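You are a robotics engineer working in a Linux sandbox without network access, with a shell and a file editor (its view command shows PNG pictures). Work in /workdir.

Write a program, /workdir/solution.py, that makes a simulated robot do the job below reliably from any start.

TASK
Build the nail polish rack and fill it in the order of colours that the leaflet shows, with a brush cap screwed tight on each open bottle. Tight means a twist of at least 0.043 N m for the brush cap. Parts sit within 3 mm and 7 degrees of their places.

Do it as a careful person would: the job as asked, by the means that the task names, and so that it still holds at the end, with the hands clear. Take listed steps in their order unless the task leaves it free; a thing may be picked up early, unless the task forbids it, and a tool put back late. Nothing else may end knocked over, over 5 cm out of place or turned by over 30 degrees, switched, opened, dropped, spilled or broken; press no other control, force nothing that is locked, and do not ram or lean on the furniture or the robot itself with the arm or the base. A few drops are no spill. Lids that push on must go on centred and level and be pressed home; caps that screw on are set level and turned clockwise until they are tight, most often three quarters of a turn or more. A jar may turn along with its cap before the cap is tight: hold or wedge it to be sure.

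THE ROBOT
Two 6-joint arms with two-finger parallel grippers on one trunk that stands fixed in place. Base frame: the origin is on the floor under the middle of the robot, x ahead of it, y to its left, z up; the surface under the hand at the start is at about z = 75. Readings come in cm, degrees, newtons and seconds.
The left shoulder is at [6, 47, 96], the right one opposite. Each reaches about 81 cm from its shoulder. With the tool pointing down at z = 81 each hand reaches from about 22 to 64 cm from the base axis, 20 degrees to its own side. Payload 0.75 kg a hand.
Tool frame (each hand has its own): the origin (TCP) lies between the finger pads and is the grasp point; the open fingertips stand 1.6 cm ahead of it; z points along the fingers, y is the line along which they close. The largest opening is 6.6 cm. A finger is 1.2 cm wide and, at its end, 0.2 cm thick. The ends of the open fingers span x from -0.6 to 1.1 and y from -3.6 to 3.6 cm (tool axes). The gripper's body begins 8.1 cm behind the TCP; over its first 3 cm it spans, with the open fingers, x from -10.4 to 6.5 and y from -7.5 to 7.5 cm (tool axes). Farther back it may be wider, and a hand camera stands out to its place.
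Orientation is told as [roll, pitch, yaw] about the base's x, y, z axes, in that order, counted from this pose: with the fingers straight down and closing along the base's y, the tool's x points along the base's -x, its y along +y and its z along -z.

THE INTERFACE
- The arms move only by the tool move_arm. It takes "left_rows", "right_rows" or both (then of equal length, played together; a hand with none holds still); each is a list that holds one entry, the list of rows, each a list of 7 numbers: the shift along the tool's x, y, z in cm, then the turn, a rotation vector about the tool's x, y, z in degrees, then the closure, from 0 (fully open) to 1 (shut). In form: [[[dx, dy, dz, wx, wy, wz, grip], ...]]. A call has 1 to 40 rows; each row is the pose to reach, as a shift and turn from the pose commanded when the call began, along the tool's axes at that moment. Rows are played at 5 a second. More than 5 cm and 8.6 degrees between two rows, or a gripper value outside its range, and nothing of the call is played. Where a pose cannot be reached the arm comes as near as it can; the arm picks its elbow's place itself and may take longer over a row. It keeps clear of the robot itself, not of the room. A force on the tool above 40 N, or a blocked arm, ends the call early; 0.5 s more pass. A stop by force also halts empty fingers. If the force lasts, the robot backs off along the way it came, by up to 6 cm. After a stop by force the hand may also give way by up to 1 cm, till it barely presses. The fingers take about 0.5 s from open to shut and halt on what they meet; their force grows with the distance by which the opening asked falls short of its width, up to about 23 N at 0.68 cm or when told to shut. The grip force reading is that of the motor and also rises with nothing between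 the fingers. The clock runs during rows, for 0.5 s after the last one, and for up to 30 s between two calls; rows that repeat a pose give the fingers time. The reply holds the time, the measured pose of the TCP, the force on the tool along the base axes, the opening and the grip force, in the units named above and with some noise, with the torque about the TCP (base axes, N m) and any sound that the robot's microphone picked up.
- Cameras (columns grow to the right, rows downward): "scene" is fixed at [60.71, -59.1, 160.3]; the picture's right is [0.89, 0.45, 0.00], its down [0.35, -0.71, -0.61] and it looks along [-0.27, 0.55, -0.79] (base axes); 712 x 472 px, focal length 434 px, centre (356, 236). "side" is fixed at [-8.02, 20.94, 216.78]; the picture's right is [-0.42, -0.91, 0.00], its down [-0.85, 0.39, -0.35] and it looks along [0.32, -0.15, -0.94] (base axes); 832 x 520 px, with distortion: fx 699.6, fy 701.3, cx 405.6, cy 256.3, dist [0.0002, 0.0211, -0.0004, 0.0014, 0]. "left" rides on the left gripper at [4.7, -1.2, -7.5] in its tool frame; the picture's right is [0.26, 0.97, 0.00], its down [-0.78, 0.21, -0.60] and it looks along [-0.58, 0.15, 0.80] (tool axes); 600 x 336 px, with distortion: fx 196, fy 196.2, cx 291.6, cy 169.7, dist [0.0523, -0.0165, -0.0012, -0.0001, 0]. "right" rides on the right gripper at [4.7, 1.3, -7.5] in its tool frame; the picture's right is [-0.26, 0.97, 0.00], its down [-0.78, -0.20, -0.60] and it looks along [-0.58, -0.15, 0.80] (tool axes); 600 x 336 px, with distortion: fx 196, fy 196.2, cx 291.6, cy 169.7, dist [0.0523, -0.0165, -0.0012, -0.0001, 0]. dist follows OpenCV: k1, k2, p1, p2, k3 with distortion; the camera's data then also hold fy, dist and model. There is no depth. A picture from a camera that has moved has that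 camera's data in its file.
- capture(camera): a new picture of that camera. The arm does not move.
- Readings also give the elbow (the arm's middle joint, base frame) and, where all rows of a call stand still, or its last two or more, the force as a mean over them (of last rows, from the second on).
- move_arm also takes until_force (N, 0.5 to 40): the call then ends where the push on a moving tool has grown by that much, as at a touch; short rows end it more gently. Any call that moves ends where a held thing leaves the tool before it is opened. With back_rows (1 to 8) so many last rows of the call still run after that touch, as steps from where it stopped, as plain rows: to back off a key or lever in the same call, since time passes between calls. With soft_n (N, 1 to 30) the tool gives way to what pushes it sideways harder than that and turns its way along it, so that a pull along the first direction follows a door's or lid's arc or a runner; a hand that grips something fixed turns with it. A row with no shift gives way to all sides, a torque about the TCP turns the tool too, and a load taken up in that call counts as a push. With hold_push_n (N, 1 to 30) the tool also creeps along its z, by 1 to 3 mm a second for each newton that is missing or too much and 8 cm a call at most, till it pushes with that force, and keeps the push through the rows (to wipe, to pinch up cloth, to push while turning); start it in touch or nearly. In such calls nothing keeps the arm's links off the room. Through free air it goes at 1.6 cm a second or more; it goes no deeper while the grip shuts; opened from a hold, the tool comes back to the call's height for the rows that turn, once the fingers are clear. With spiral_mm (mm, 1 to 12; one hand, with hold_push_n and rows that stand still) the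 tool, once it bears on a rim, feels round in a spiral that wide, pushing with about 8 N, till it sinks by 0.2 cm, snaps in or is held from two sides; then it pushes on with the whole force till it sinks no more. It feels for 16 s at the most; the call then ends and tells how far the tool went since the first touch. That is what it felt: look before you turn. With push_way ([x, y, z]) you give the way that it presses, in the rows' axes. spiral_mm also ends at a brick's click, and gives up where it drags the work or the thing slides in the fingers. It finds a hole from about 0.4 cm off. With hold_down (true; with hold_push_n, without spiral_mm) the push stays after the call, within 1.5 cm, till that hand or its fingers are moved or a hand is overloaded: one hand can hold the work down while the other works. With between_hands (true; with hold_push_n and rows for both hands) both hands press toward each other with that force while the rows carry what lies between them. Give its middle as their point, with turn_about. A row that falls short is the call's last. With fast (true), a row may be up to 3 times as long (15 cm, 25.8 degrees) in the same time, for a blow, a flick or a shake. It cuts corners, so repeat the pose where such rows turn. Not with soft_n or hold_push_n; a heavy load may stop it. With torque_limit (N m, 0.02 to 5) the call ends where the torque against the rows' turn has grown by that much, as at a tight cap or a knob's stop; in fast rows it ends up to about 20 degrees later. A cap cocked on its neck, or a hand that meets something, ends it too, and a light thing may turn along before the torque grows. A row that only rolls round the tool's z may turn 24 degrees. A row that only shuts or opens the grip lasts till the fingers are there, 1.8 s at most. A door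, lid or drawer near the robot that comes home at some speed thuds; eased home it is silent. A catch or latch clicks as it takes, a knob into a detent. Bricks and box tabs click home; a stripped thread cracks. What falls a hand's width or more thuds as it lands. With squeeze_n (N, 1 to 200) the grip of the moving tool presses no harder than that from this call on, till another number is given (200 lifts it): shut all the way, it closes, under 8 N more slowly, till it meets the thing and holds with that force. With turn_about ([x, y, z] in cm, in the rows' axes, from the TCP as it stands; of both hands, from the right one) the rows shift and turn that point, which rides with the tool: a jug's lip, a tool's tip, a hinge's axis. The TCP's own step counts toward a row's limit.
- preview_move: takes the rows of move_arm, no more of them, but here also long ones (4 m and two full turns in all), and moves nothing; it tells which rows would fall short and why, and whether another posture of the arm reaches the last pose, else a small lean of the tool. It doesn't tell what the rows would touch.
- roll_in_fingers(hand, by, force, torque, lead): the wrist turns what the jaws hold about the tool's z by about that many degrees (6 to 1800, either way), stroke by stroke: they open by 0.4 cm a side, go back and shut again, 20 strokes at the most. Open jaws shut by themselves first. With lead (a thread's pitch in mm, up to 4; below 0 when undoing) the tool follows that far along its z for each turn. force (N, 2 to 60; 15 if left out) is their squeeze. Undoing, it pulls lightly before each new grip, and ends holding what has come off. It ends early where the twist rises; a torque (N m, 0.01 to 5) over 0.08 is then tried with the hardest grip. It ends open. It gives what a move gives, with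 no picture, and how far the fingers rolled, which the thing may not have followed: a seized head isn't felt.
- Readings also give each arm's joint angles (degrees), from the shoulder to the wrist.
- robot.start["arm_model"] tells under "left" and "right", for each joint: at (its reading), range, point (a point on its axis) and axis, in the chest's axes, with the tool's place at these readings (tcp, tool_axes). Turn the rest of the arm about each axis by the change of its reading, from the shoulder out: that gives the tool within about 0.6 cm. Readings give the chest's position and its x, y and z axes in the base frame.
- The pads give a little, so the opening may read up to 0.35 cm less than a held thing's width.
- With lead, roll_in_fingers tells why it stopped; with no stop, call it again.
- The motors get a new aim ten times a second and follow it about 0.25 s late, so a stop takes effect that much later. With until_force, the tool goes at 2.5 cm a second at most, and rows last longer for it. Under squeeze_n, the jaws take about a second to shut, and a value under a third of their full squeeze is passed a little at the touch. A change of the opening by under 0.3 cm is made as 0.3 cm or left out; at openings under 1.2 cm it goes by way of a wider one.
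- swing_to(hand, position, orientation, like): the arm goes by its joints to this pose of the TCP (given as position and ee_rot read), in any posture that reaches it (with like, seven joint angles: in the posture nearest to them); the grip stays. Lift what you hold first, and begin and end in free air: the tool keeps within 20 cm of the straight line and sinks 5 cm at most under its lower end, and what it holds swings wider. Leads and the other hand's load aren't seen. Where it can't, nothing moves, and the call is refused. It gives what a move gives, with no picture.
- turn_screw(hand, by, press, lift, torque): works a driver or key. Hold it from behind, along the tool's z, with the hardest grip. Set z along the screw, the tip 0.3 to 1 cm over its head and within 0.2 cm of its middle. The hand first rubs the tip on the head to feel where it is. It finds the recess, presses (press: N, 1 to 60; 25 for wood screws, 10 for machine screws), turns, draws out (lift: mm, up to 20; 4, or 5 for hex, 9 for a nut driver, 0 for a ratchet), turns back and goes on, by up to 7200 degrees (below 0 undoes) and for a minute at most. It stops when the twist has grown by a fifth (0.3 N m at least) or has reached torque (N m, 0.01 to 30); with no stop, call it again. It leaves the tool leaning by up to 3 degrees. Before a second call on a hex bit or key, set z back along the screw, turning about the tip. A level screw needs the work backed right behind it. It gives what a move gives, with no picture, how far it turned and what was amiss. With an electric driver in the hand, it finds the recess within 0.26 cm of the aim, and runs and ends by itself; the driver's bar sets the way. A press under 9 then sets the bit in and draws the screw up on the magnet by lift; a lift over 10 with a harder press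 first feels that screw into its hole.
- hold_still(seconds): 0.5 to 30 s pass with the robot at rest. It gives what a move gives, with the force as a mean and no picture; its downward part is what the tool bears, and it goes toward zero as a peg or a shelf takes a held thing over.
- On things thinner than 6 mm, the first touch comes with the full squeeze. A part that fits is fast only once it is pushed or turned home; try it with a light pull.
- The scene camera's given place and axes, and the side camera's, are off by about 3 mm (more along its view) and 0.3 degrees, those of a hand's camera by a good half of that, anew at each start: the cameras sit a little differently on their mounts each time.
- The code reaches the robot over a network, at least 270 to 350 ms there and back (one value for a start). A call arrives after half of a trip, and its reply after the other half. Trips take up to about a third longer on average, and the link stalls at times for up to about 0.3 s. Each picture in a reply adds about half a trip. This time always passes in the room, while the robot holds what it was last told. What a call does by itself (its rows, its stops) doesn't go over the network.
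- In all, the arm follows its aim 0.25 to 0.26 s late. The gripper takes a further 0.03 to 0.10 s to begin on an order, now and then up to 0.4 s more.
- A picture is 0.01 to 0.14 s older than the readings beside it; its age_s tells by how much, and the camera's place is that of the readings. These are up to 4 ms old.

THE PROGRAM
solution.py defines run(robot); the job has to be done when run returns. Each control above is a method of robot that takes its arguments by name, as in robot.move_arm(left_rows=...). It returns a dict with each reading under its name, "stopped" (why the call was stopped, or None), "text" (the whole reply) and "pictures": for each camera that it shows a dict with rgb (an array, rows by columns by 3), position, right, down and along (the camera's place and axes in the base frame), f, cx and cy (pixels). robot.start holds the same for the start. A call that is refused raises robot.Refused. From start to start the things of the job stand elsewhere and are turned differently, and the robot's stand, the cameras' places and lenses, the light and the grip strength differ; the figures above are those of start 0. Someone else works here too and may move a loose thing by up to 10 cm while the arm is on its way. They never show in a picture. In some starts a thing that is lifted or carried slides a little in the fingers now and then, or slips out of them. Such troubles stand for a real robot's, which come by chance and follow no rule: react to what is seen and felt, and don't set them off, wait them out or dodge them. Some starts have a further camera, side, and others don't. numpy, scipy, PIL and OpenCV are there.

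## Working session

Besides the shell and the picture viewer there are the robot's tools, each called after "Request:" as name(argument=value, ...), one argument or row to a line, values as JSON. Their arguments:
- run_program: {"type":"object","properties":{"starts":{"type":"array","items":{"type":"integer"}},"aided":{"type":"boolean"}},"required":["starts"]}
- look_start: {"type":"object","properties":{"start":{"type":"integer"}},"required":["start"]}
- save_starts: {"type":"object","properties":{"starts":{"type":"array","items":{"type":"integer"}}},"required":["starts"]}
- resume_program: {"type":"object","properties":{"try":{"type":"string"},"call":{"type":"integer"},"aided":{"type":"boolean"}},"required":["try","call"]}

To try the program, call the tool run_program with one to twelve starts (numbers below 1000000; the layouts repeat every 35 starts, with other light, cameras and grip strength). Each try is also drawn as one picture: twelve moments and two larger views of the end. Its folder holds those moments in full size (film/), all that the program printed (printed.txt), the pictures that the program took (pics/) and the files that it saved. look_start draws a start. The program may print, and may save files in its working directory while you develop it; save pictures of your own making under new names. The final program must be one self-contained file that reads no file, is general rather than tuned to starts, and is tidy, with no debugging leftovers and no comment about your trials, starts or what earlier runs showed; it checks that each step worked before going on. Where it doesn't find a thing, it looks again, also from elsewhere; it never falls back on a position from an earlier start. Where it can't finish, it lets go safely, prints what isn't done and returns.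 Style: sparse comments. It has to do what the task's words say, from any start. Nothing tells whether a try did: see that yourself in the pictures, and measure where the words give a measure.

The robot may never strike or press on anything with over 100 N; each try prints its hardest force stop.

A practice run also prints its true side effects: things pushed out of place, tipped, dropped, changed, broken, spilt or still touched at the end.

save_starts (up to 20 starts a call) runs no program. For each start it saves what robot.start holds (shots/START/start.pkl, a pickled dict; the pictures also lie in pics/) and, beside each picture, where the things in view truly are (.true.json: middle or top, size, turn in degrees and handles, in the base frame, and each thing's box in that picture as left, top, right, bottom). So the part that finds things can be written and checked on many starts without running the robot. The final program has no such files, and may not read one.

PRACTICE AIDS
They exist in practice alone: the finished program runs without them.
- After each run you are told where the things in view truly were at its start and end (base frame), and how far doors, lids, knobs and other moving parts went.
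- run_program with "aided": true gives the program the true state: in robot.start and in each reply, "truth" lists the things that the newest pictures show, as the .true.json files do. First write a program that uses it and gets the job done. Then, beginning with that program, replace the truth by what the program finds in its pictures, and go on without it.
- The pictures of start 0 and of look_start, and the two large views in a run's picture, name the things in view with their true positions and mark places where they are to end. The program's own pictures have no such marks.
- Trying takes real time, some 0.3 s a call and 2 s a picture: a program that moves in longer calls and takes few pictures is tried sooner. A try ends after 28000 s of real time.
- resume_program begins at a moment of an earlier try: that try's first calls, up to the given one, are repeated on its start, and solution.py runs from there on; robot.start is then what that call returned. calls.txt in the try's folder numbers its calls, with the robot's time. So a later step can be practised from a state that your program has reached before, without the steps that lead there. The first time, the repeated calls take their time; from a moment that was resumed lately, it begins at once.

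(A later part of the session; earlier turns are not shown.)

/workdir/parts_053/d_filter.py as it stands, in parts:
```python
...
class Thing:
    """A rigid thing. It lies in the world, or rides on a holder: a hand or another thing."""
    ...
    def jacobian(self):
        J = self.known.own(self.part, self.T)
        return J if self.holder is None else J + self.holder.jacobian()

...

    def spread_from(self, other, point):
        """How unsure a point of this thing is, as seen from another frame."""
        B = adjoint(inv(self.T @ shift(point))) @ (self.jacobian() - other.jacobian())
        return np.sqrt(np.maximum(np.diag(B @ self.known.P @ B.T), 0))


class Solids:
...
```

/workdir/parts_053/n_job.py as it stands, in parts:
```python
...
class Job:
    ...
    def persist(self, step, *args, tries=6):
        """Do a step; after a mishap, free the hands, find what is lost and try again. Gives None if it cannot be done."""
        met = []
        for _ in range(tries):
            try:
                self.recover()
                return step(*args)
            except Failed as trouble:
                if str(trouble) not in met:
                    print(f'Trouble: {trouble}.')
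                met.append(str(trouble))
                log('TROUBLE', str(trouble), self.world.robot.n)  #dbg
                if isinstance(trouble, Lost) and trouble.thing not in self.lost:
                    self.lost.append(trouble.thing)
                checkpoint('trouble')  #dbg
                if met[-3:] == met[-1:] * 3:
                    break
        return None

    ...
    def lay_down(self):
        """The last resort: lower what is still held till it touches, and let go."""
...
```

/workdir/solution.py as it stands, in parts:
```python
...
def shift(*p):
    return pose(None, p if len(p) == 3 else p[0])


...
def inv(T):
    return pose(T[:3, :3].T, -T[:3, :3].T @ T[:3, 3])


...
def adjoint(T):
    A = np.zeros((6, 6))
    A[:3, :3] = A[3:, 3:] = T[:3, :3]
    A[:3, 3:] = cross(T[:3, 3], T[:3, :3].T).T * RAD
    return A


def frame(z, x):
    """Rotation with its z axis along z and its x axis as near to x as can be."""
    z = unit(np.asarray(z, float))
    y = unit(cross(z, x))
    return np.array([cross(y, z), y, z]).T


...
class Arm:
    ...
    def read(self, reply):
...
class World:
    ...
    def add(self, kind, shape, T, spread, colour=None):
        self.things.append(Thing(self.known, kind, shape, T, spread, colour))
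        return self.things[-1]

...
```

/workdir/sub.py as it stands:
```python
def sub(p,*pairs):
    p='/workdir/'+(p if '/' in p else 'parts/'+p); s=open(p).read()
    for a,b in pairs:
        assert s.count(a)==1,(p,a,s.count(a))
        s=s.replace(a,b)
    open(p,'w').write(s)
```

```bash
cd /workdir; cat parts/k_survey.py parts/l_site.py
```

```text
# ---------------------------------------------------------------- the first look round

ON_TABLE, LEAFLET_SPREAD = (1, 1, 0.02, 0.03, 0.03, 2), (1, 1, 0.3, 0.5, 1, 1.5)
TRAY_GAP, HEAP = 60, np.array([4, -27, 0])
# A bottle with one edge of its foot in the pocket and the other on the rim.
PERCHED = np.array([pose(rz(a)) @ shift(-0.35, 0, 0.7) @ pose(ry(26)) for a in SQUARE])
# Beyond the workplace stand other people's things.
CLUTTER = np.array([solid((36, 90), both(120), (0, 22)), solid((-25, 36), (60, 120), (0, 12)), solid((-25, 36), (-120, -66), (0, 10))])


def find_trays(world, left, right, views):
    """The trays lie side by side in front of the robot's platform, with room for the base between them."""
    plan = Plan((44, 0), 62, TRAY_TOP, 0.5)
    slopes = plan.slopes(views, 0.6) * (plan.points[..., :1] > 10)
    halves = [slopes * (plan.points[..., 1:2] * side > -2) for side in (1, -1)]
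    lefts, rights = ([T for _, T in scan(plan, half, TRAY_PATTERN, range(-8, 9, 2), 3) if T[0, 3] > 24] for half in halves)

    def beside(T):
        return [other for other in rights if norm((T - other)[:3, 3] - TRAY_GAP * EY) < 12]

    return (world.settle(left, [T for T in lefts if beside(T)], ON_TABLE, views, 0.4)
            and world.settle(right, beside(left.T), ON_TABLE, views, 0.4))


def find_base(world, base, views, near, reach):
    plan = Plan(near, reach + 14, TABLE + 2 * BASE_TOP, 0.25)
    found = scan(plan, plan.slopes(views, 0.3), BASE_PATTERN, range(0, 360, 4), 2)
    reverse = shift(0, 2 * ROW_Y, 0) @ pose(rz(180))
    guesses = [shift(0, 0, -BASE_TOP) @ T @ way for _, T in found for way in (pose(), reverse)]
    if any(thing.holder is base for thing in world.things):
        guesses += [shift(x, y, 0) @ base.T for x, y in itertools.product((-1.5, 0, 1.5), repeat=2)]
    return world.settle(base, guesses, (0.6, 0.6, 0.02, 0.03, 0.03, 3), views)


def find_tier(world, tier, views, near, reach):
    plan = Plan(near, reach + 10, TRAY_TOP + 1.4, 0.2)
    others = Solids([(t.T, t.shape.solids) for t in world.all('tier')])
    if all(side.place for side in world.all('side')):
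        seats = [world.all('base')[0].T @ tier_pose(row) for row in (-1, 0, 1)]
        if world.settle(tier, [T for T in seats if others.distance(T[None, :3, 3])[0] > 0], (0.4, 0.4, 0.6, 5, 4, 2), views):
            return True
    for _, T in scan(plan, plan.slopes(views, 0.25), TIER_PATTERN, range(0, 180, 3), 9):
        T[2, 3] = ground(world, apply(T, [(-5, 0, 0), (5, 0, 0)])).mean() + 0.8
        if others.distance(apply(T, [(-6, 0, 0), (0, 0, 0), (6, 0, 0)])).min() > 0.8:
            if world.settle(tier, [T], (0.3, 0.3, 0.3, 4, 4, 2), views):
                return True
    return False


def find_side(world, side, views):
    guesses = [holder.T @ local for holder, local in side_stands(world, side)]
    return world.settle(side, guesses, (0.4, 0.15, 0.1, 1, 1, 1), views, 0.35)


def find(world, thing, views, near, reach):
    """Search the pictures for a thing within some reach of a point."""
    if thing.kind == 'base':
        return find_base(world, thing, views, near, reach)
    thing.put(NOWHERE, ROUGHLY)
    if thing.kind == 'tier':
        found = find_tier(world, thing, views, near, reach)
    elif thing.kind == 'side':
        found = find_side(world, thing, views)
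    else:
        found = find_small(world, thing, views, near, reach)
    if not found:
        thing.put(NOWHERE, ROUGHLY)
    log('find', str(thing), found, thing.at, angle(thing.T[:3, 2], UP))  #dbg
    return found


def seek(world, thing, reach=11):
    """Look for a thing round where it was last seen, then with the other hand, then everywhere. True if it was found."""
    if thing.kind != 'base':
        thing.vanish()
    near = thing.last_seen if thing.missing else thing.at
    world.unseen.append((shift(near[0], near[1], TABLE), np.array([solid(both(40), both(40), (0, 9))])))
    try:
        arms, views = world.nearest_first(near), []
        rounds = [(arms[0], near, reach, 4), (arms[0], near, reach + 10, 6), (arms[1], near, reach + 10, 5)]
        rounds += [(arm, world.middle + HEAP * (1, -np.sign(SHOULDER[arm.name][1]), 1), 30, 10) for arm in arms]
        for arm, middle, half, count in rounds:
            points = patch(middle, both(half), both(half), 3).reshape(-1, 3)
            world.park(arm.other)
            views += cover(world, arm, points[points[:, 0] > world.edge], count)
            if find(world, thing, views, middle, half):
                return True
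    finally:
        world.unseen.pop()
    return False


def check_neck(world, thing, views):
    """See whether a bottle has a cap on. Unless it is just being capped, its outline has to bear out a change."""
    covered = is_covered(world, thing, views) if thing.kind == 'bottle' else None
    if covered is None or thing.shape is BOTTLE[covered]:
        return
    supports = []
    for capped in (not covered, covered):
        thing.shape = BOTTLE[capped]
        match = world.match(thing, views)
        supports.append(match.support if match else 0)
    log('     RESHAPE', str(thing), covered, np.array(supports))  #dbg
    if thing.tight and supports[1] < max(supports[0], 0.6):
        thing.shape = BOTTLE[not covered]


def find_again(world, thing):
    """Take a better look at where a thing was; if it is not there, search for it."""
    if not thing.missing:
        arm, was, views = world.nearest_first(thing.at)[0], thing.T, []
        world.open_up(arm)
        world.park(arm.other)
        for _ in range(2):
            if world.turn_to(arm, thing, views):
                views += world.look(arm, but=thing)
        if views and thing.kind == 'cap' and abs(was[2, 2]) < 0.5 and not find(world, thing, views, thing.middle, 3):
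            thing.put(was, ROUGHLY)
        check_neck(world, thing, views)
        if views and confirm(world, thing, views, (0.6, 0.6, 0.4, 6, 6, 12)):
            if gap(was, thing.T)[0] < 0.4:
                thing.least_support = max(thing.least_support - 0.08, 0.3)
            if thing.place and not thing.place.holds(thing):
                thing.place = None
            return check_neck(world, thing, views)
        if thing.kind == 'bottle' and thing.place and world.settle(thing, thing.place.T @ PERCHED, (0.3, 0.3, 0.3, 5, 5, 5), views, 0.55):
            thing.place = None
            return check_neck(world, thing, views)
        if thing.kind == 'tier' and any(other.holder is thing for other in world.things):
            return
        if thing.kind == 'cap':
            thing.mirages.append(thing.T)
    thing.place, thing.identified = None, thing.identified and thing.tight
    seek(world, thing)


def glance(world, arm, q):
    world.go(arm, q)
    view = arm.look()
    for kind in ('base', 'tray', 'tier', 'side'):
        for mark in world.all(kind):
            world.track(mark, [view], max(0.6 - mark.least_support, 0))
    return view


def towards(arm, point):
    return unit((SHOULDER[arm.name] - point) * (1, 1, 0))


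def learn_arm(world, arm, mark):
    """Look at one thing with the wrist turned in several ways."""
    views = []
    for distance, roll in ((32, 0), (32, 70), (30, 140), (28, -130), (28, -60)):
        solids = world.obstacles(arm)
        for share, lean in itertools.product((1, 0.75), (0.5, 0.8, 0.2, 1.2)):
            q = world.viewpoint(arm, solids, mark.at, distance, UP + lean * towards(arm, mark.at), roll * share)
            if q is not None:
                views.append(glance(world, arm, q))
                if len(views) < 4:
                    world.find_fingers(arm, views[-1])
                break
    return views


def cover(world, arm, points, count, distance=25):
    """Pictures that between them show each of the points from several sides."""
    world.open_up(arm)
    points = points.reshape(-1, 3)
    solids, view = world.obstacles(arm), copy.copy(arm.look())
    view.arm, options = None, []
    for target, lean, roll in itertools.product(points[::len(points) // 30 + 1], (0, 0.5), range(0, 360, 45)):
        q = world.viewpoint(arm, solids, target, distance, UP + lean * towards(arm, target), roll)
        if q is not None:
            view.given = arm.pose_of(q) @ arm.eye
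            seen, ray = apply(inv(view.given), points), unit(points - view.given[:3, 3])
            far = np.linalg.norm(seen, axis=1)
            good = view.shows(view.pixels(seen)) * (seen[:, 2] > 0.55 * far) * (distance / far) ** 2 * -ray[:, 2]
            options.append((q, good[:, None, None] * (np.eye(3) - ray[:, None] * ray[:, :, None])))
    known, chosen, views = np.tile(0.1 * np.eye(3), (len(points), 1, 1)), [], []
    for _ in range(min(count, len(options))):
        k = np.argmin([np.linalg.inv(known + more).trace(axis1=1, axis2=2).sum() for _, more in options])
        q, more = options.pop(k)
        known += more
        chosen.append(q)
    while chosen:
        with contextlib.suppress(Failed):
            views.append(glance(world, arm, chosen.pop(np.argmin([np.abs(q - arm.q).max() for q in chosen]))))
    return views


def face_leaflet(world, arm, leaflet, asides):
    target, front = apply(leaflet.T, MAP_MIDDLE), leaflet.T[:3, 2]
    solids, views = world.obstacles(arm), []
    for aside in asides:
        for distance, rise, roll in itertools.product((17, 20, 24, 28), (0.3, 0.8, 1.5), (0, 180, 45, -45, 90, -90, 135, -135)):
            q = world.viewpoint(arm, solids, target, distance, front + rise * UP + aside * EY, roll, 2)
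            if q is not None:
                views.append(glance(world, arm, q))
                break
    return views


def find_workplace(world):
    """Find the trays and the base from afar; if need be, with the arms swung aside and their cameras too."""
    left, right = (world.add('tray', TRAY[name], NOWHERE, ON_TABLE) for name in ('left', 'right'))
    base = world.add('base', BASE, NOWHERE, ON_TABLE)
    for swing in (0, 35, -35):
        for arm in world.arms.values():
            arm.sweep([world.raised(arm, arm.q, 6), PARKED[arm.name] + np.sign(SHOULDER[arm.name][1]) * swing * np.eye(6)[0]])
        views = world.fixed_views() + [arm.look() for arm in world.arms.values() if swing]
        if find_trays(world, left, right, views):
            world.middle = (left.at + right.at) / 2
            if find_base(world, base, views, world.middle, 12):
                return base
    raise Failed('the base and the trays are not in sight')


def find_order(world, leaflet, views):
    left, right = world.arms.values()
    for arm, asides in ((right, (0.3, -0.3)), (right, (0, 0.6)), (left, (0, 0.3, 0.6))):
        views += face_leaflet(world, arm, leaflet, asides)
        world.settle(leaflet, [leaflet.T], LEAFLET_SPREAD, views, 0.3)
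        order = read_leaflet(leaflet, views)
        if order:
            return order
    raise Failed('the leaflet cannot be read')


def survey(world):
    """Find everything, and learn from it where the hands truly are. Gives each colour's pocket."""
    left, right = world.arms.values()
    base, trays = find_workplace(world), world.all('tray')
    middle = world.middle
    world.unseen = [(shift(middle), np.array([solid((-25, 50), both(75), (0, 10))]))]
    leaflet = world.add('leaflet', LEAFLET, flat(middle[0] + 18.4, middle[1], TABLE + 0.4, -90) @ pose(rx(60)), LEAFLET_SPREAD)
    parts = [world.expect(kind, shape, trays[0].at) for kind, shape in [('tier', TIER)] * 3 + [('side', SIDE)] * 2]

    views = learn_arm(world, left, base) + cover(world, left, patch(trays[0].at, (-18, 24), (-14, 16), 3), 5)
    for part in parts:
        find(world, part, views[-5:] if part.kind == 'tier' else views, trays[0].at, 20)
    learn_white(world, left, views)
    world.park(left)

    others, views = views, learn_arm(world, right, base)
    world.settle(leaflet, [leaflet.T], LEAFLET_SPREAD, others + views, 0.3)
    views += cover(world, right, patch(middle, (-21, 29), (-54, -2), 3), 12)
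    learn_white(world, right, views)
    order = find_order(world, leaflet, views)
    world.edge = find_table_edge(world, others + views)
    find_dryer(world, views)
    heap = middle + HEAP
    bottles = [world.expect('bottle', BOTTLE[True], heap, colour) for colour in PAINTS]
    for bottle in bottles:
        find(world, bottle, views, heap, 32)
    for thing in parts + bottles:
        if thing.missing:
            seek(world, thing, 20)
    for cap in [world.expect('cap', CAP, heap) for bottle in bottles if bottle.shape is BOTTLE[False] and not bottle.missing]:
        if not find(world, cap, views, heap, 32):
            seek(world, cap, 20)
    world.unseen = [(shift(middle), CLUTTER)]
    world.park(right)
    world.views = others, views  #dbg
    return order


# ---------------------------------------------------------------- where to build

STRIP, STRIP_OPENING = 1.47, 1.95
BASE_GRASPS = pinches(BASE, *[((x, y, BASE_TOP), 0.75, STRIP, (0, 180), tilts(30), 0.05 * abs(y))
                              for x in both(10 - STRIP / 2) for y in (-2.2, 1.2, 4.6)])


def site_cost(sites, order, open_colours):
    """How hard it is for the hands to reach all places of a rack that stands at each of these poses."""
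    def effort(name, point, ways, most=44):
        leans = np.array([heading(a) * np.sin(t * RAD) + np.cos(t * RAD) * UP for a in ways for t in range(0, most + 1, 11)])
        wrists = (point + HAND * leans) @ sites[:, :3, :3].transpose(0, 2, 1) + sites[:, None, :3, 3]
        far = np.linalg.norm(wrists - SHOULDER[name], axis=2)
        return (2 * (1 - leans[:, 2] ** 2) + (np.maximum(far - 55.5, 0) / 2.4) ** 2 + 20 * (far > 59)).min(1)

    def either(first, second, *how):
        return np.minimum(effort(first, *how), effort(second, *how) + 3)

    cost = sum(either('left', 'right', np.array([x, ROW_Y + 0.6, 3.9]), (90, 270)) for x in both(SLOT_X))
    cost += sum(either('left', 'right', tier_pose(row)[:3, 3] + 1.3 * UP, (0, 180)) for row in (-1, 0, 1))
    for colour, (row, column) in order.items():
        floor = pocket_pose(row, column)[:3, 3]
        cost += 0.6 * either('right', 'left', floor + 3 * UP, SQUARE if row == 1 else (0, 180, 270), 33)
        if colour in open_colours:
            cost += 2 * np.minimum(*(effort(name, floor + 6.7 * UP, [0], 0) for name in SHOULDER))
    return cost


def choose_site(world, base, order, stuck):
    """A better pose for the base with the hand and grasp that drag it there and the things in its way, or None."""
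    turns = np.arange(-90, 91, 10)
    spots = patch((world.edge, world.middle[1]), (8, 24), (-7, 7), 1, base.at[2]).reshape(-1, 3)
    sites = np.array([base.T] + [flat(*p, yaw_of(base.T) + a) for p in spots for a in turns])
    effort = np.r_[-1, (0.05 * np.linalg.norm(spots - base.at, axis=1)[:, None] + np.abs(turns) / 60).ravel()]
    costs = site_cost(sites, order, [b.colour for b in world.all('bottle') if b.shape is BOTTLE[False]]) + effort
    overhang = world.edge + 0.5 - sites[:, 0, 3] + np.abs(sites[:, 0, :2]) @ BASE.solids[0, 3:5]
    costs += np.maximum(overhang, 0) ** 2 + np.maximum(31 - sites[:, 0, 3], 0) ** 2 / 4
    loose = [t for t in world.loose() if t not in stuck]
    fixed = Solids([(t.T, t.shape.solids) for t in world.things if t is not base and t not in loose] + [(pose(), ROOM[1:])])
    outline = BASE.skin[BASE.skin[:, 2] < -0.7]
    least_room = min(fixed.distance(apply(base.T, outline)).min() - 0.2, 1.2)
    best = (costs[0], None)
    for cost, site in sorted(zip(costs[1:], sites[1:]), key=lambda c: c[0]):
        if cost >= best[0]:
            break
        way = [between(base.T, site, s) for s in np.linspace(0, 1, 7)]
        if fixed.distance(apply(site, outline)).min() < 1.2 or min(fixed.distance(apply(T, outline)).min() for T in way) < least_room:
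            continue
        swept = Solids([(T, BASE.solids) for T in way])
        blocking = [t for t in loose if swept.distance(apply(t.T, t.shape.skin)).min() < 0.7]
        cost += 0.8 * len(blocking)
        if cost < best[0]:
            grasp = drag_grasp(world, world.obstacles(without=[base, *blocking]), way)
            if grasp and cost + grasp[0] < best[0]:
                best = (cost + grasp[0], (way, *grasp[1:], blocking))
    log('site', costs[0], best[0], best[1] and (best[1][0][-1][:2, 3], wrap(yaw_of(best[1][0][-1]) - yaw_of(base.T)), best[1][1].name, [str(t) for t in best[1][3]]))  #dbg
    return best[1]


def drag_grasp(world, solids, way):
    """The cost, hand and grasp by which the strip beside a slot can be led along these poses, or None."""
    costs = BASE_GRASPS.cost + 2 * (1 - BASE_GRASPS.T[:, 2, 2] ** 2)
    for k, arm in itertools.product(np.argsort(costs), world.arms.values()):
        tools, path = [T @ BASE_GRASPS.T[k] for T in way], []
        for T in [backed(tools[0], 5.5), *tools, backed(tools[-1], 5)]:
            path.append(arm.solve(T))
            if joint_room(path[-1]) < 3:
                break
        else:
            if np.abs(np.diff(path, axis=0)).max() < 45 and all(clearance(solids, T, STRIP_OPENING) > 0.2 for T in tools):
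                return costs[k], arm, BASE_GRASPS.T[k]
    return None


def drag(world, base, arm, grasp, site):
    pinch(world, arm, base, grasp, STRIP, STRIP_OPENING)
    held, start = inv(base.T) @ arm.T, base.T
    far, turned = gap(start, site)
    shares = np.linspace(0, 1, int(far / 0.6 + turned / 3) + 3)[1:]
    path = [arm.solve(between(start, site, s) @ held) for s in shares]
    arm.follow([q for q in path if q is not None], False)
    arm.line(arm.T, free=False)
    reached = arm.T @ inv(held)
    arm.release(STRIP_OPENING)
    arm.line(backed(arm.T, 5), 0.6)
    base.put(flat(*reached[:2, 3], start[2, 3], yaw_of(reached)), (0.7, 0.7, 0.02, 0.03, 0.03, 5))
    world.open_up(arm)
    world.turn_to(arm, base)
    check_on(world, base, [arm], (1.5, 1.5, 0, 0, 0, 8))
    log('dragged', base.at - site[:3, 3], wrap(yaw_of(base.T) - yaw_of(site)))  #dbg
```

```bash
cd /workdir; cat parts/h_space.py parts/i_plan.py
```

```text
# ---------------------------------------------------------------- the table and what else stands on it

def find_table_edge(world, views):
    grid = patch(world.middle, (-30, -15), (-45, 45), 0.25, TABLE)[:, ::6]
    total, weight = 0, 1e-3
    for view in views:
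        at, far, shown = view.spots(grid)
        good = shown * (view.T[0, 3] > grid[..., 0] - 3) / far ** 2
        total, weight = total + (good * PALETTE[view.tones[at], TONE['table']]).sum(1), weight + good.sum(1)
    share = total / weight
    return grid[np.argmin(np.cumsum(share - share[-12:].mean() / 2)), 0, 0]


def find_dryer(world, views):
    """The one big white thing beside the bottles' tray."""
    grid = patch(world.middle, (-20, 36), (-72, -30), 1.0, TABLE + 5)
    total, weight = 0, 1e-3
    for view in views:
        at, far, shown = view.spots(grid)
        total, weight = total + shown * PALETTE[view.tones[at], TONE['white']] / far ** 2, weight + shown / far ** 2
    score = cv2.blur(np.float32(total / weight), (21, 19), borderType=cv2.BORDER_CONSTANT)
    near = grid[np.unravel_index(score.argmax(), score.shape)]
    if score.max() > 0.4:
        guesses, spread = [flat(near[0], near[1] + y, TABLE, 0) for y in (0, -2)], (1.2, 1.5, 0.02, 0.03, 0.03, 3)
        world.settle(world.add('dryer', DRYER, guesses[0], spread), guesses, spread, views, 0.2)


def read_leaflet(leaflet, views):
    """The pocket (row, column) of each colour in the leaflet's view from above, in the order of filling."""
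    pockets = list(itertools.product((1, 0, -1), (-1, 0, 1)))
    middles = np.array([MAP_MIDDLE + MAP_PITCH * (column, row, 0) for row, column in pockets])
    square = np.array([0.42 * heading(a) / np.abs(heading(a)).max() for a in range(0, 360, 15)])
    shifts = patch((0, 0), both(0.4), both(0.4), 0.05, 0).reshape(-1, 1, 3)
    total, weight = 0, 0
    for view in views:
        _, far, shown = view.spots(apply(leaflet.T, middles))
        facing = (view.T[:3, 3] - apply(leaflet.T, MAP_MIDDLE)) @ leaflet.T[:3, 2]
        if shown.all() and facing > 0.5 * far[4] and far[4] < 45:
            caps = view.sample(view.image, view.project(apply(leaflet.T, middles + shifts)))
            points = middles[:, None] + square + shifts[caps.sum((1, 2)).argmin()]
            seen = np.median(view.sample(view.image, view.project(apply(leaflet.T, points))), 1)
            total, weight = total + seen / view.arm.white / far[4] ** 4, weight + 1 / far[4] ** 4
    if not weight:
        return None

    def relative(colours):
        light = np.log(colours + 0.08)
        light -= light.mean(0)
        hue = light - light.mean(1, keepdims=True)
        return np.c_[hue / hue.std(), 0.6 * light.mean(1) / light.mean(1).std()]

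    wanted = relative(np.array([np.multiply(TINTS[name][:3], TINTS[name][4]) for name in PAINTS]))
    misfit = np.linalg.norm(relative(total / weight)[:, None] - wanted, axis=2)
    chosen = linear_sum_assignment(misfit ** 2)[1]
    log('leaflet', misfit[range(9), chosen], [PAINTS[k] for k in chosen])  #dbg
    return {PAINTS[k]: pocket for k, pocket in zip(chosen, pockets)} if misfit[range(9), chosen].mean() < 0.9 else None


# ---------------------------------------------------------------- choosing grasps

MOST_TILT = 62


class Grasps:
    """Ways to pinch a thing: tool poses in its frame, with widths and costs. A rough grasp does not lie flat on it."""

    def __init__(self, shape, found, rough=False):
        self.T, self.width, self.cost, self.round = (np.array([f[k] for f in found]) for k in range(4))
        self.own, self.checked, self.rough = Solids([(pose(), shape.solids)]), {}, rough

    def fits(self, k):
        if k not in self.checked:
            self.checked[k] = self.own.distance(apply(self.T[k], gripper_skin(self.width[k] + 0.7)), 0.3).min() > 0.1
        return self.checked[k]


def leaning(closing, tilt):
    """Turn of a tool that closes along a level heading and leans about it."""
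    pointing = turn(heading(closing) * tilt) @ -UP
    return frame(pointing, cross(heading(closing), pointing))


def pinches(shape, *families):
    return Grasps(shape, [(pose(leaning(closing, tilt), point) @ shift(-PAD_X, 0, depth - TIP), width, cost, len(closings) > 4)
                          for point, depth, width, closings, leans, cost in families for closing in closings for tilt in leans])


def rough_grasps(world, thing):
    """Any way to get the fingers round a thing that lies where no clean grasp is to be had."""
    T, found = resting(world, thing), []
    skin = apply(T, np.vstack([skin_of(s, 0.25) for s in thing.shape.solids]))
    middle, axis = apply(T, thing.shape.solids[0, :3]), T[:3, thing.shape.solids[0, 3:6].argmax()]
    above, length = middle[2] - skin[:, 2].min(), thing.shape.solids[0, 3:6].max()
    across = np.arctan2(axis[1], axis[0]) / RAD + 90
    alongs = (0, -0.6, 0.6) + (-1.6, -2.1) * (thing.kind == 'cap')
    for along, skew, tilt, roll in itertools.product(alongs, ALL_ROUND, tilts(60, 12), (0, -12, 12, -24, 24)):
        R, point = leaning(across + skew, tilt) @ rx(roll), middle + along * length * axis
        points = (skin - point) @ R
        sides = points[np.abs(points[:, 0]) < 0.9, 1]
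        width = np.ptp(sides)
        depth = min(0.9, (above - 0.15 - 0.5 * abs(R[2, 0]) - (width / 2 + 0.6) * abs(R[2, 1])) / max(-R[2, 2], 0.1))
        if width < OPEN - 0.7 and depth > 0.1:
            tool = pose(R, point) @ shift(-PAD_X, (sides.min() + sides.max()) / 2, depth - TIP)
            askew = abs(wrap(skew, 180))
            found.append((inv(T) @ tool, width, 2 * np.sin(2 * askew * RAD) ** 2 + askew / 90 + abs(along) + 0.9 - depth, False))
    return Grasps(thing.shape, found, rough=True)


def tilts(most, step=7.5):
    return np.arange(-most, most + (most < 180), step)


BODY_GRASPS = [((0, 0, z), 0.7, 2 * BODY_HALF, SQUARE, tilts(180), cost) for z, cost in ((2.1, 0), (2.55, 0.1), (3.0, 0.4))]
GRASPS = {
    SIDE: pinches(SIDE, *[((0, y, z), 0.9, 0.6, (0, 180), tilts(60), cost)
                          for y, z, cost in ((0.6, -1.0, 0), (2.2, -0.8, 0.2), (-1, -1.2, 0.4), (4, 0.6, 0.6))]),
    TIER: pinches(TIER, *[((x, 0, 0.3), 0.65, 4.2, (90, 270), tilts(60), 0.3 * abs(x)) for x in (0, -1.5, 1.5, -3, 3, -4.8, 4.8)]),
    BOTTLE[False]: pinches(BOTTLE[False], *BODY_GRASPS, ((0, 0, 4.4), 0.35, 2 * NECK_RADIUS, ALL_ROUND, tilts(180, 15), 2.5)),
    BOTTLE[True]: pinches(BOTTLE[True], *BODY_GRASPS, *[((0, 0, 5.3), depth, 1.7, ALL_ROUND, tilts(180, 15), cost)
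                                                        for depth, cost in ((0.8, 0.8), (0.35, 1.3))]),
    CAP: pinches(CAP, *[((0, 0, z), depth, 1.7, ALL_ROUND, tilts(180), cost) for z, depth, cost in
                        ((1.8, 0.9, 0), (1.8, 0.6, 0.15), (1.8, 0.3, 0.6), (2.8, 0.45, 1.2), (0.7, 0.45, 1.5))])}
SKIN_MARGIN = np.minimum(0.08 + 0.05 * (TIP - gripper_skin(0)[:, 2]), 0.8)


def way_out(T):
    """Upward, but between the fingers."""
    return unit(UP - T[2, 1] * T[:3, 1])


def backed(T, height):
    return shift(height * way_out(T)) @ T


def clearance(solids, T, opening):
    """The room that the hand has at T and on its way there."""
    skin = apply(T, gripper_skin(opening))
    room = (solids.distance(skin, 1.4) - SKIN_MARGIN).min()
    for height in (0.9, 2.0, 4.0):
        if room > -0.3:
            room = min(room, (solids.distance(skin + height * way_out(T), 1.4) - SKIN_MARGIN).min())
    return room


class Station:
    """A pose of a thing, with what it costs to take it there, or to let it go at a goal."""

    def __init__(self, grasps, solids, T=None, goal=None):
        T, weight = (goal.T, 1.0 if goal.mouths else 0.5) if goal else (T, 0.5)
        self.T, self.solids, self.taking, self.goal = T, solids, goal is None, goal
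        self.grasps, self.costs, self.rooms = grasps, {}, {}
        self.tools = T @ self.grasps.T
        tilt = np.arccos(np.clip(-self.tools[:, 2, 2], -1, 1)) / RAD
        self.least = np.where(tilt < MOST_TILT, weight * (tilt / 40) ** 2 + (self.tools[:, 2, 1] / 0.35) ** 2, np.inf)

    def opening(self, k):
        """The best opening for a grasp and the room that it leaves."""
        if k not in self.rooms:
            best = (-np.inf, 0)
            for extra in (1.8, 1.2, 0.8) if self.taking else (1.2, 0.7):
                opening = min(self.grasps.width[k] + extra, OPEN)
                inside = extra / 2 - (0.25 if self.taking else 0)
                if inside > best[0]:
                    best = max(best, (min(clearance(self.solids, self.tools[k], opening), inside), opening))
            self.rooms[k] = best
        return self.rooms[k]

    def cost(self, arm, k):
        if (arm, k) not in self.costs:
            self.costs[arm, k] = self.least[k] + self.strain(arm, k)
        return self.costs[arm, k]

    def strain(self, arm, k):
        q = arm.solve(self.tools[k])
        reach, bold = joint_room(q), self.grasps.rough
        if reach < -6 * (bold and self.taking) or joint_room(arm.solve(backed(self.tools[k], 5))) < -3 or not self.grasps.fits(k):
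            return np.inf
        room = self.opening(k)[0]
        if room < -0.15 - 0.15 * bold or self.solids.distance(forearm_skin(arm, q)).min() < 1.5:
            return np.inf
        # A stretched arm is clumsy.
        stretch = max(0, (44 + BEND - q[2]) / 15) ** 2 * (1 if self.goal and self.goal.mouths else 0.3)
        return max(0, 1 - reach / 14) ** 2 * 1.5 + max(0, 1 - room / 0.4) ** 2 * 1.5 + stretch


class Leg:
    """One carry: which hand takes a thing how, and where it sets it down."""

    def __init__(self, cost=np.inf, arm=None, k=None, start=None, end=None):
        self.cost = self.total = cost
        self.arm, self.k, self.start, self.end = arm, k, start, end


def best_leg(world, start, ends, bound=np.inf, shunned=()):
    least = np.array([start.least + end.least + start.grasps.cost for end in ends])
    best = Leg(bound)
    for index in np.argsort(least, None):
        e, k = divmod(int(index), least.shape[1])
        if least[e, k] >= best.cost:
            break
        for arm in world.arms.values():
            cost = start.grasps.cost[k] + start.cost(arm, k)
            cost += sum(1.5 for hand, T in shunned if hand is arm and gap(T, start.tools[k])[1] < 25)
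            if cost + ends[e].least[k] < best.cost:
                cost += ends[e].cost(arm, k)
                if cost < best.cost:
                    best = Leg(cost, arm, k, start, ends[e])
    return best


# ---------------------------------------------------------------- places

SIDE_HEIGHT, ROW_Y = BASE_TOP - SIDE_FOOT, np.mean(SLOT_Y)
CAP_REST, EXTRA_LEG = 0.68, 2.5


class Place:
    """Where a thing is to go. Its point lead meets a rim at each of the heights in mouths."""

    def __init__(self, holder, local, lead=(0, 0, 0), mouths=(), sway=0.0, twirl=0.0, slack=0.3, final=True):
        self.holder, self.local, self.lead, self.mouths = holder, local, np.array(lead, float), mouths
        self.sway, self.twirl, self.slack, self.final = sway, twirl, slack, final

    @property
    def T(self):
        return self.local if self.holder is None else self.holder.T @ self.local

    def offset(self, thing, point=None):
        point = self.lead if point is None else point
        return apply(thing.T, point) - apply(self.T, point)

    def rise(self, thing):
        """How far any part of the thing stands above where it belongs."""
        ends = thing.shape.skin * (0, 0, 1) if thing.kind == 'cap' else thing.shape.skin
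        return self.offset(thing, ends)[:, 2].max()

    def holds(self, thing, leeway=0.2):
        ends = np.array([self.lead, thing.shape.solids[0, :3]]) if thing.kind == 'cap' else thing.shape.skin
        return np.linalg.norm(self.offset(thing, ends)[:, :2], axis=1).max() < 0.9 and -1.2 < self.rise(thing) < self.slack + leeway


def tier_pose(row):
    return shift(0, ROW_Y + row * ROW_PITCH, SIDE_HEIGHT + SIDE_STEP + row * ROW_RISE + 0.8)


def pocket_pose(row, column):
    return tier_pose(row) @ shift(column * POCKET_PITCH, 0, 0.8 - POCKET_DEPTH)


def side_place(holder, local, final=True):
    return Place(holder, local, (0, 0, -4.4), [1.0], 0.12, 3, final=final)


def side_places(base, x):
    return [side_place(base, shift(x, ROW_Y, SIDE_HEIGHT))]


def side_stands(world, side):
    """The ways in which a side can stand in a free holder of its tray, or in a free slot of the base."""
    stands = [(world.all('tray')[0], flat(x, y, 4.5, yaw)) for x, y in HOLDERS for yaw in (-90, 90)]
    stands += [(world.all('base')[0], flat(x, ROW_Y, SIDE_HEIGHT, yaw)) for x in both(SLOT_X) for yaw in (0, 180)]
    others = [t for t in world.all('side') if t is not side]
    return [(holder, local) for holder, local in stands if all(norm(t.at - apply(holder.T, local[:3, 3])) > 4 for t in others)]


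def tier_places(base, row):
    return [Place(base, tier_pose(row) @ pose(rz(a)), (0, 0, -0.8), [TAB_HEIGHT], 0.15, 6) for a in (0, 180)]


def bottle_places(tier, row, column):
    pocket = inv(tier.place.local) @ pocket_pose(row, column)
    return [Place(tier, pocket @ pose(rz(a)), mouths=[POCKET_DEPTH], twirl=20) for a in SQUARE]


def cap_places(bottle):
    mouths = np.array([NECK_TOP - BRUSH_TIP, NECK_TOP]) - CAP_SEAT - CAP_REST
    return [Place(bottle, flat(0, 0, CAP_SEAT + CAP_REST, a), (0, 0, BRUSH_TIP), list(mouths), slack=0.65) for a in ALL_ROUND]


def levelled(R):
    """The nearest orientation with one axis upright."""
    k = np.abs(R[2]).argmax()
    axis = R[:, k] * np.sign(R[2, k])
    return turn(unit(cross(axis, UP)) * angle(axis, UP)) @ R


def rest_places(world, thing, count=7, hanging=False):
    """Groups of like places at which a thing can be set down on the way, in the open;
    or at which it can be let go just as it is hanging in the fingers."""
    if thing.kind == 'side' and not hanging:
        return [[side_place(holder, local, False)] for holder, local in side_stands(world, thing)]
    middle = thing.shape.solids[0, :3]
    skin = thing.shape.skin - middle
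    others = Solids([(t.T, t.shape.solids[t.kind == 'tray':]) for t in world.things if t is not thing]
                    + world.kept_free + [(pose(), ROOM[1:])])
    spots = patch(world.middle, (-14, 12), (-42, 42), 1.0, TABLE + 1).reshape(-1, 3)
    level = np.ptp(ground(world, spots[:, None] + 2.4 * np.array([heading(a) for a in ALL_ROUND])), axis=1) == 0
    worth = others.distance(spots, np.linalg.norm(skin, axis=1).max() + 4)
    worth = np.where((worth > 2.8) & level, worth, -np.inf) - 0.04 * np.linalg.norm(spots - world.all('base')[0].at, axis=1)
    upright = [[rz(a + b) for b in SQUARE] for a in (0, 30, 60)] * (thing.kind == 'bottle')
    lying = [[rz(a) @ levelled(thing.T[:3, :3])] for a in range(0, 360, 45)]
    if thing.kind != 'tier' and abs(thing.T[2, 2]) > 0.7:
        lying = [] if upright else [[rz(a) @ ry(90) @ rz(b) for b in ALL_ROUND] for a in range(0, 360, 90)]
    if hanging:
        upright, lying = [], [[leaning(a, tilt) @ thing.local[:3, :3]] for a in range(0, 360, 45) for tilt in tilts(45, 15)]
        skin = np.vstack([skin, apply(inv(thing.local), both_fingers(FINGER_SKIN[:12], thing.holder.width + 1)) - middle])
    groups = []
    for _ in range(count):
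        if worth.max() > -np.inf:
            spot = spots[worth.argmax()]
            far = np.linalg.norm(spots - spot, axis=1)
            worth -= np.where(far < 4, np.inf, np.maximum(0, 1 - far / 14) * 6)
            for group in upright + lying:
                hull = skin @ group[0].T + spot
                lift = UP * (ground(world, hull) - hull[:, 2]).max()
                if np.ptp(ground(world, hull)) == 0 and hull[:, 0].min() > world.edge + 2 and others.distance(hull + lift).min() > 0.9:
                    groups.append([Place(None, pose(R, spot + lift) @ shift(-middle), middle, slack=0.8, final=False) for R in group])
    return groups


def resting(world, thing):
    """The pose of a thing, lifted out of the ground."""
    hull = apply(thing.T, thing.shape.skin)
    return shift(0, 0, max(0, (ground(world, hull) - hull[:, 2]).max()) * (thing.kind in ('bottle', 'cap'))) @ thing.T


def plan(world, thing, places=(), shunned=(), directly=False, ignoring=()):
    """The first leg of the cheapest way to one of the places; with no places, to a free spot."""
    solids, grasps = world.obstacles(without=[thing, *ignoring]), GRASPS[thing.shape]
    start, ends = Station(grasps, solids, resting(world, thing)), [Station(grasps, solids, goal=place) for place in places]
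    best = best_leg(world, start, ends, shunned=shunned) if ends else Leg()
    if directly or best.cost < EXTRA_LEG + 1.5:
        return best
    for group in rest_places(world, thing):
        first = best_leg(world, start, [Station(grasps, solids, goal=place) for place in group], best.total - EXTRA_LEG, shunned)
        if first.arm:
            left = best.total - EXTRA_LEG - first.cost
            second = best_leg(world, Station(grasps, solids, group[0].T), ends, min(left, 15)).cost if ends else 0
            first.total = first.cost + EXTRA_LEG + second + (abs(group[0].T[2, 2]) < 0.7) * (thing.kind == 'bottle')
            if first.total < best.total:
                best = first
    return best


def ends_for_held(world, arm, places):
    """What it costs to let go at these places, with the thing as it now lies in the fingers."""
    grasps = Grasps(arm.held.shape, [(inv(arm.held.local), arm.width + 0.1, 0, False)])
    grasps.checked[0], solids = True, world.obstacles(without=[arm.held])
    ends = [Station(grasps, solids, goal=place) for place in places]
    return [Leg(end.cost(arm, 0), arm, 0, None, end) for end in ends]


def plan_fetch(world, thing, shunned=()):
    """A leg that brings a thing into the open with a rough grasp, the same side up."""
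    solids, grasps = world.obstacles(without=[thing]), rough_grasps(world, thing)
    up = levelled(thing.T[:3, :3])[2]
    ends = [Station(grasps, solids, goal=place) for place, *_ in rest_places(world, thing) if place.T[2, :3] @ up > 0.99]
    return best_leg(world, Station(grasps, solids, resting(world, thing)), ends, shunned=shunned) if ends else Leg()
```

```bash
cd /workdir; cat > /tmp/e2.py <<'EOF'
from sub import sub
sub('n_job.py',
("""    except Failed as trouble:
        print(f'Stopped: {trouble}.')
    finally:
        with contextlib.suppress(Failed):
            job.lay_down()
""","""    except Exception as trouble:
        print(f'Stopped: {trouble}.')
    with contextlib.suppress(Failed):
        job.lay_down()
"""))
EOF
PYTHONPATH=. python3 /tmp/e2.py; python3 build.py; cat > v/lint.py <<'EOF'
import ast, collections, builtins, re
s=open('/workdir/solution.py').read(); t=ast.parse(s)
loads=collections.Counter(n.id for n in ast.walk(t) if isinstance(n,ast.Name) and isinstance(n.ctx,ast.Load))
attrs=collections.Counter(n.attr for n in ast.walk(t) if isinstance(n,ast.Attribute) and isinstance(n.ctx,ast.Load))
top=set()
for n in t.body:
    if isinstance(n,(ast.FunctionDef,ast.ClassDef)): top.add(n.name)
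    elif isinstance(n,ast.Assign):
        for x in n.targets: top|={m.id for m in ast.walk(x) if isinstance(m,ast.Name)}
    elif isinstance(n,(ast.Import,ast.ImportFrom)): top|={(a.asname or a.name).split('.')[0] for a in n.names}
print('unused top',[k for k in top if not loads[k]])
for c in t.body:
    if isinstance(c,ast.ClassDef):
        for f in c.body:
            if isinstance(f,ast.FunctionDef) and not f.name.startswith('__') and not attrs[f.name]: print('unused method',c.name,f.name)
print('unused attrs',{n.attr for n in ast.walk(t) if isinstance(n,ast.Attribute) and isinstance(n.ctx,ast.Store) and not attrs[n.attr]})
def funcs(n):
    for m in ast.walk(n):
        if isinstance(m,ast.FunctionDef): yield m
stores={n.id for n in ast.walk(t) if isinstance(n,ast.Name) and isinstance(n.ctx,ast.Store)}|{a.arg for a in ast.walk(t) if isinstance(a,ast.arg)}|{f.name for f in funcs(t)}|{h.name for h in ast.walk(t) if isinstance(h,ast.ExceptHandler)}
print('undefined',[k for k in loads if k not in top and k not in stores and not hasattr(builtins,k)])
for f in funcs(t):
    L={n.id for n in ast.walk(f) if isinstance(n,ast.Name) and isinstance(n.ctx,ast.Load)}
    S={n.id for n in ast.walk(f) if isinstance(n,ast.Name) and isinstance(n.ctx,ast.Store)}|{a.arg for a in ast.walk(f.args) if isinstance(a,ast.arg)}
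    u=[k for k in S-L if k not in('_','self')]
    if u: print(f.name,'unused',u)
    und=[k for k in L if k not in S and k not in top and not hasattr(builtins,k) and k not in {g.name for g in funcs(f)} and k not in {a.arg for a in ast.walk(f) if isinstance(a,ast.arg)} and k not in {h.name for h in ast.walk(f) if isinstance(h,ast.ExceptHandler)}]
    if und and f in t.body: print(f.name,'free',und)
print(len(s.split('\n')),'lines; longest',max(map(len,s.split('\n'))), re.findall(r'dbg|log\(\'|open\(\'|checkpoint|snap\(',s))
EOF
python3 v/lint.py; cat src/dev.py; grep -h "TROUBLE.*slipped" runs/0[3-5]*/log.txt | sed 's/TROUBLE the //; s/ has.*//' | awk '{print $NF}' | sort | uniq -c
```

```text
unused top ['run']
unused method Thing spread_from
unused attrs set()
undefined []
observe unused ['tries']
prepare unused ['attempt']
3105 lines; longest 138 []
def state(a):
    r = a.robot.last; h = a.name
    return 'F %s w %.2f' % (np.round(r.get(h + '_mean force', r[h + '_ft_force']), 0), a.width)
NAMES = {'tier': 'pocket tier', 'side': 'stepped side', 'base': 'polish rack base', 'bottle': 'polish bottle', 'cap': 'brush cap'}
def true_of(W, t):
    T = W.robot.truth
    if not T: return ''
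    B = [x for x in T if x['name'] == NAMES['base']]; L = [x for x in T if x['name'] == NAMES[t.kind]]
    if not B or not L: return 'unseen'
    fix = flat(*B[0]['centre'], B[0]['yaw']) @ inv(W.all('base')[0].T)
    c = (0, 0, {'bottle': 3.55 if t.shape is BOTTLE[True] else 2.4, 'cap': .5}.get(t.kind, 0))
    goal = t.T if t.place is None else t.place.T if t.kind != 'bottle' else W.all('base')[0].T @ t.holder.place.local @ t.place.local
    c = apply(fix @ goal, c); u = min(L, key=lambda x: norm(x['centre'] - c))
    return 'TRUE %s tilt %.1f' % (u['centre'] - c, u['tilt']) if norm(u['centre'] - c) < 3 else 'unseen'
def snap(W, t, match, found):
    if found and (match.support > t.least_support + 0.12 or t.kind in ('tray', 'base')): return
    if not found and t.kind in ('tray', 'base', 'side', 'tier') and match.total < 60 and not isinstance(t.holder, Arm): return
    os.makedirs('snap', exist_ok=True); ims = []
    for s, e in zip(match.sights, match.error.reshape(-1, 6)):
        a, b = s.lay(np.zeros(6))[0], s.lay(e)[0]; lo, hi = b.min(0) - 25, b.max(0) + 25; c = (lo + hi) / 2; k = 320 / max(hi - lo)
        M = np.array([[k, 0, 160 - k * c[0]], [0, k, 160 - k * c[1]]])
        im = cv2.warpAffine(np.uint8(255 * (s.view.rgb[..., ::-1] / 255.) ** .7), M, (320, 320), flags=cv2.INTER_CUBIC)
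        for P, col in ((a, (255, 80, 0)), (b, (0, 255, 0) if found else (0, 0, 255))):
            for u in P @ M[:, :2].T + M[:, 2]: cv2.circle(im, (int(u[0] * 16), int(u[1] * 16)), 12, col, -1, cv2.LINE_AA, 4)
        cv2.putText(im, '%d %s n%d s%.2f x%.0f' % (W.robot.n, t, match.total, match.support, match.surprise), (3, 14), 0, .45, (0, 255, 255), 1); ims.append(im)
    cv2.imwrite('snap/%04d_%s_%d_%d.jpg' % (W.robot.n, t.kind, found, match.support * 100), np.hstack(ims[:3]))
def run(robot):
    global JOB, survey
    JOB = job = resumed(robot) or Job(Counted(robot))
    if job.order: survey = lambda w: job.order
    job.__dict__.setdefault('trouble', '')
    for t in job.world.things:
        for k, v in (('mirages', []), ('turned', 0.0), ('tight', True)): t.__dict__.setdefault(k, v)
    job.world.known.__dict__.setdefault('spare', [])
    try:
        if 'trial' in globals(): return trial(job)
        job.do(); job.lay_down(); print('DONE', job.undone()); log('DONE', job.undone(), job.world.robot.time)
    except Exception as e:
        log(traceback.format_exc()); print('FAIL', e); checkpoint('failed')
      6 bottle
      2 cap
      8 tier
```

```bash
cd /workdir; cat > /tmp/e3.py <<'EOF'
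from sub import sub
sub('d_filter.py',
('''
    def spread_from(self, other, point):
        """How unsure a point of this thing is, as seen from another frame."""
        B = adjoint(inv(self.T @ shift(point))) @ (self.jacobian() - other.jacobian())
        return np.sqrt(np.maximum(np.diag(B @ self.known.P @ B.T), 0))
''',''))
s=open('/workdir/src/dev.py').read()
s='''def spread_from(self, other, point):
    B = adjoint(inv(self.T @ shift(point))) @ (self.jacobian() - other.jacobian())
    return np.sqrt(np.maximum(np.diag(B @ self.known.P @ B.T), 0))
Thing.spread_from = spread_from
'''+s
open('/workdir/src/dev.py','w').write(s)
EOF
PYTHONPATH=. python3 /tmp/e3.py; python3 build.py; python3 v/lint.py; cp solution.py final_0130.py; python3 build.py src/harness.py src/dev.py; python3 -c "
import solution; print('ok')"
```

```text
unused top ['run']
unused attrs set()
undefined []
observe unused ['tries']
prepare unused ['attempt']
3100 lines; longest 138 []
ok
```

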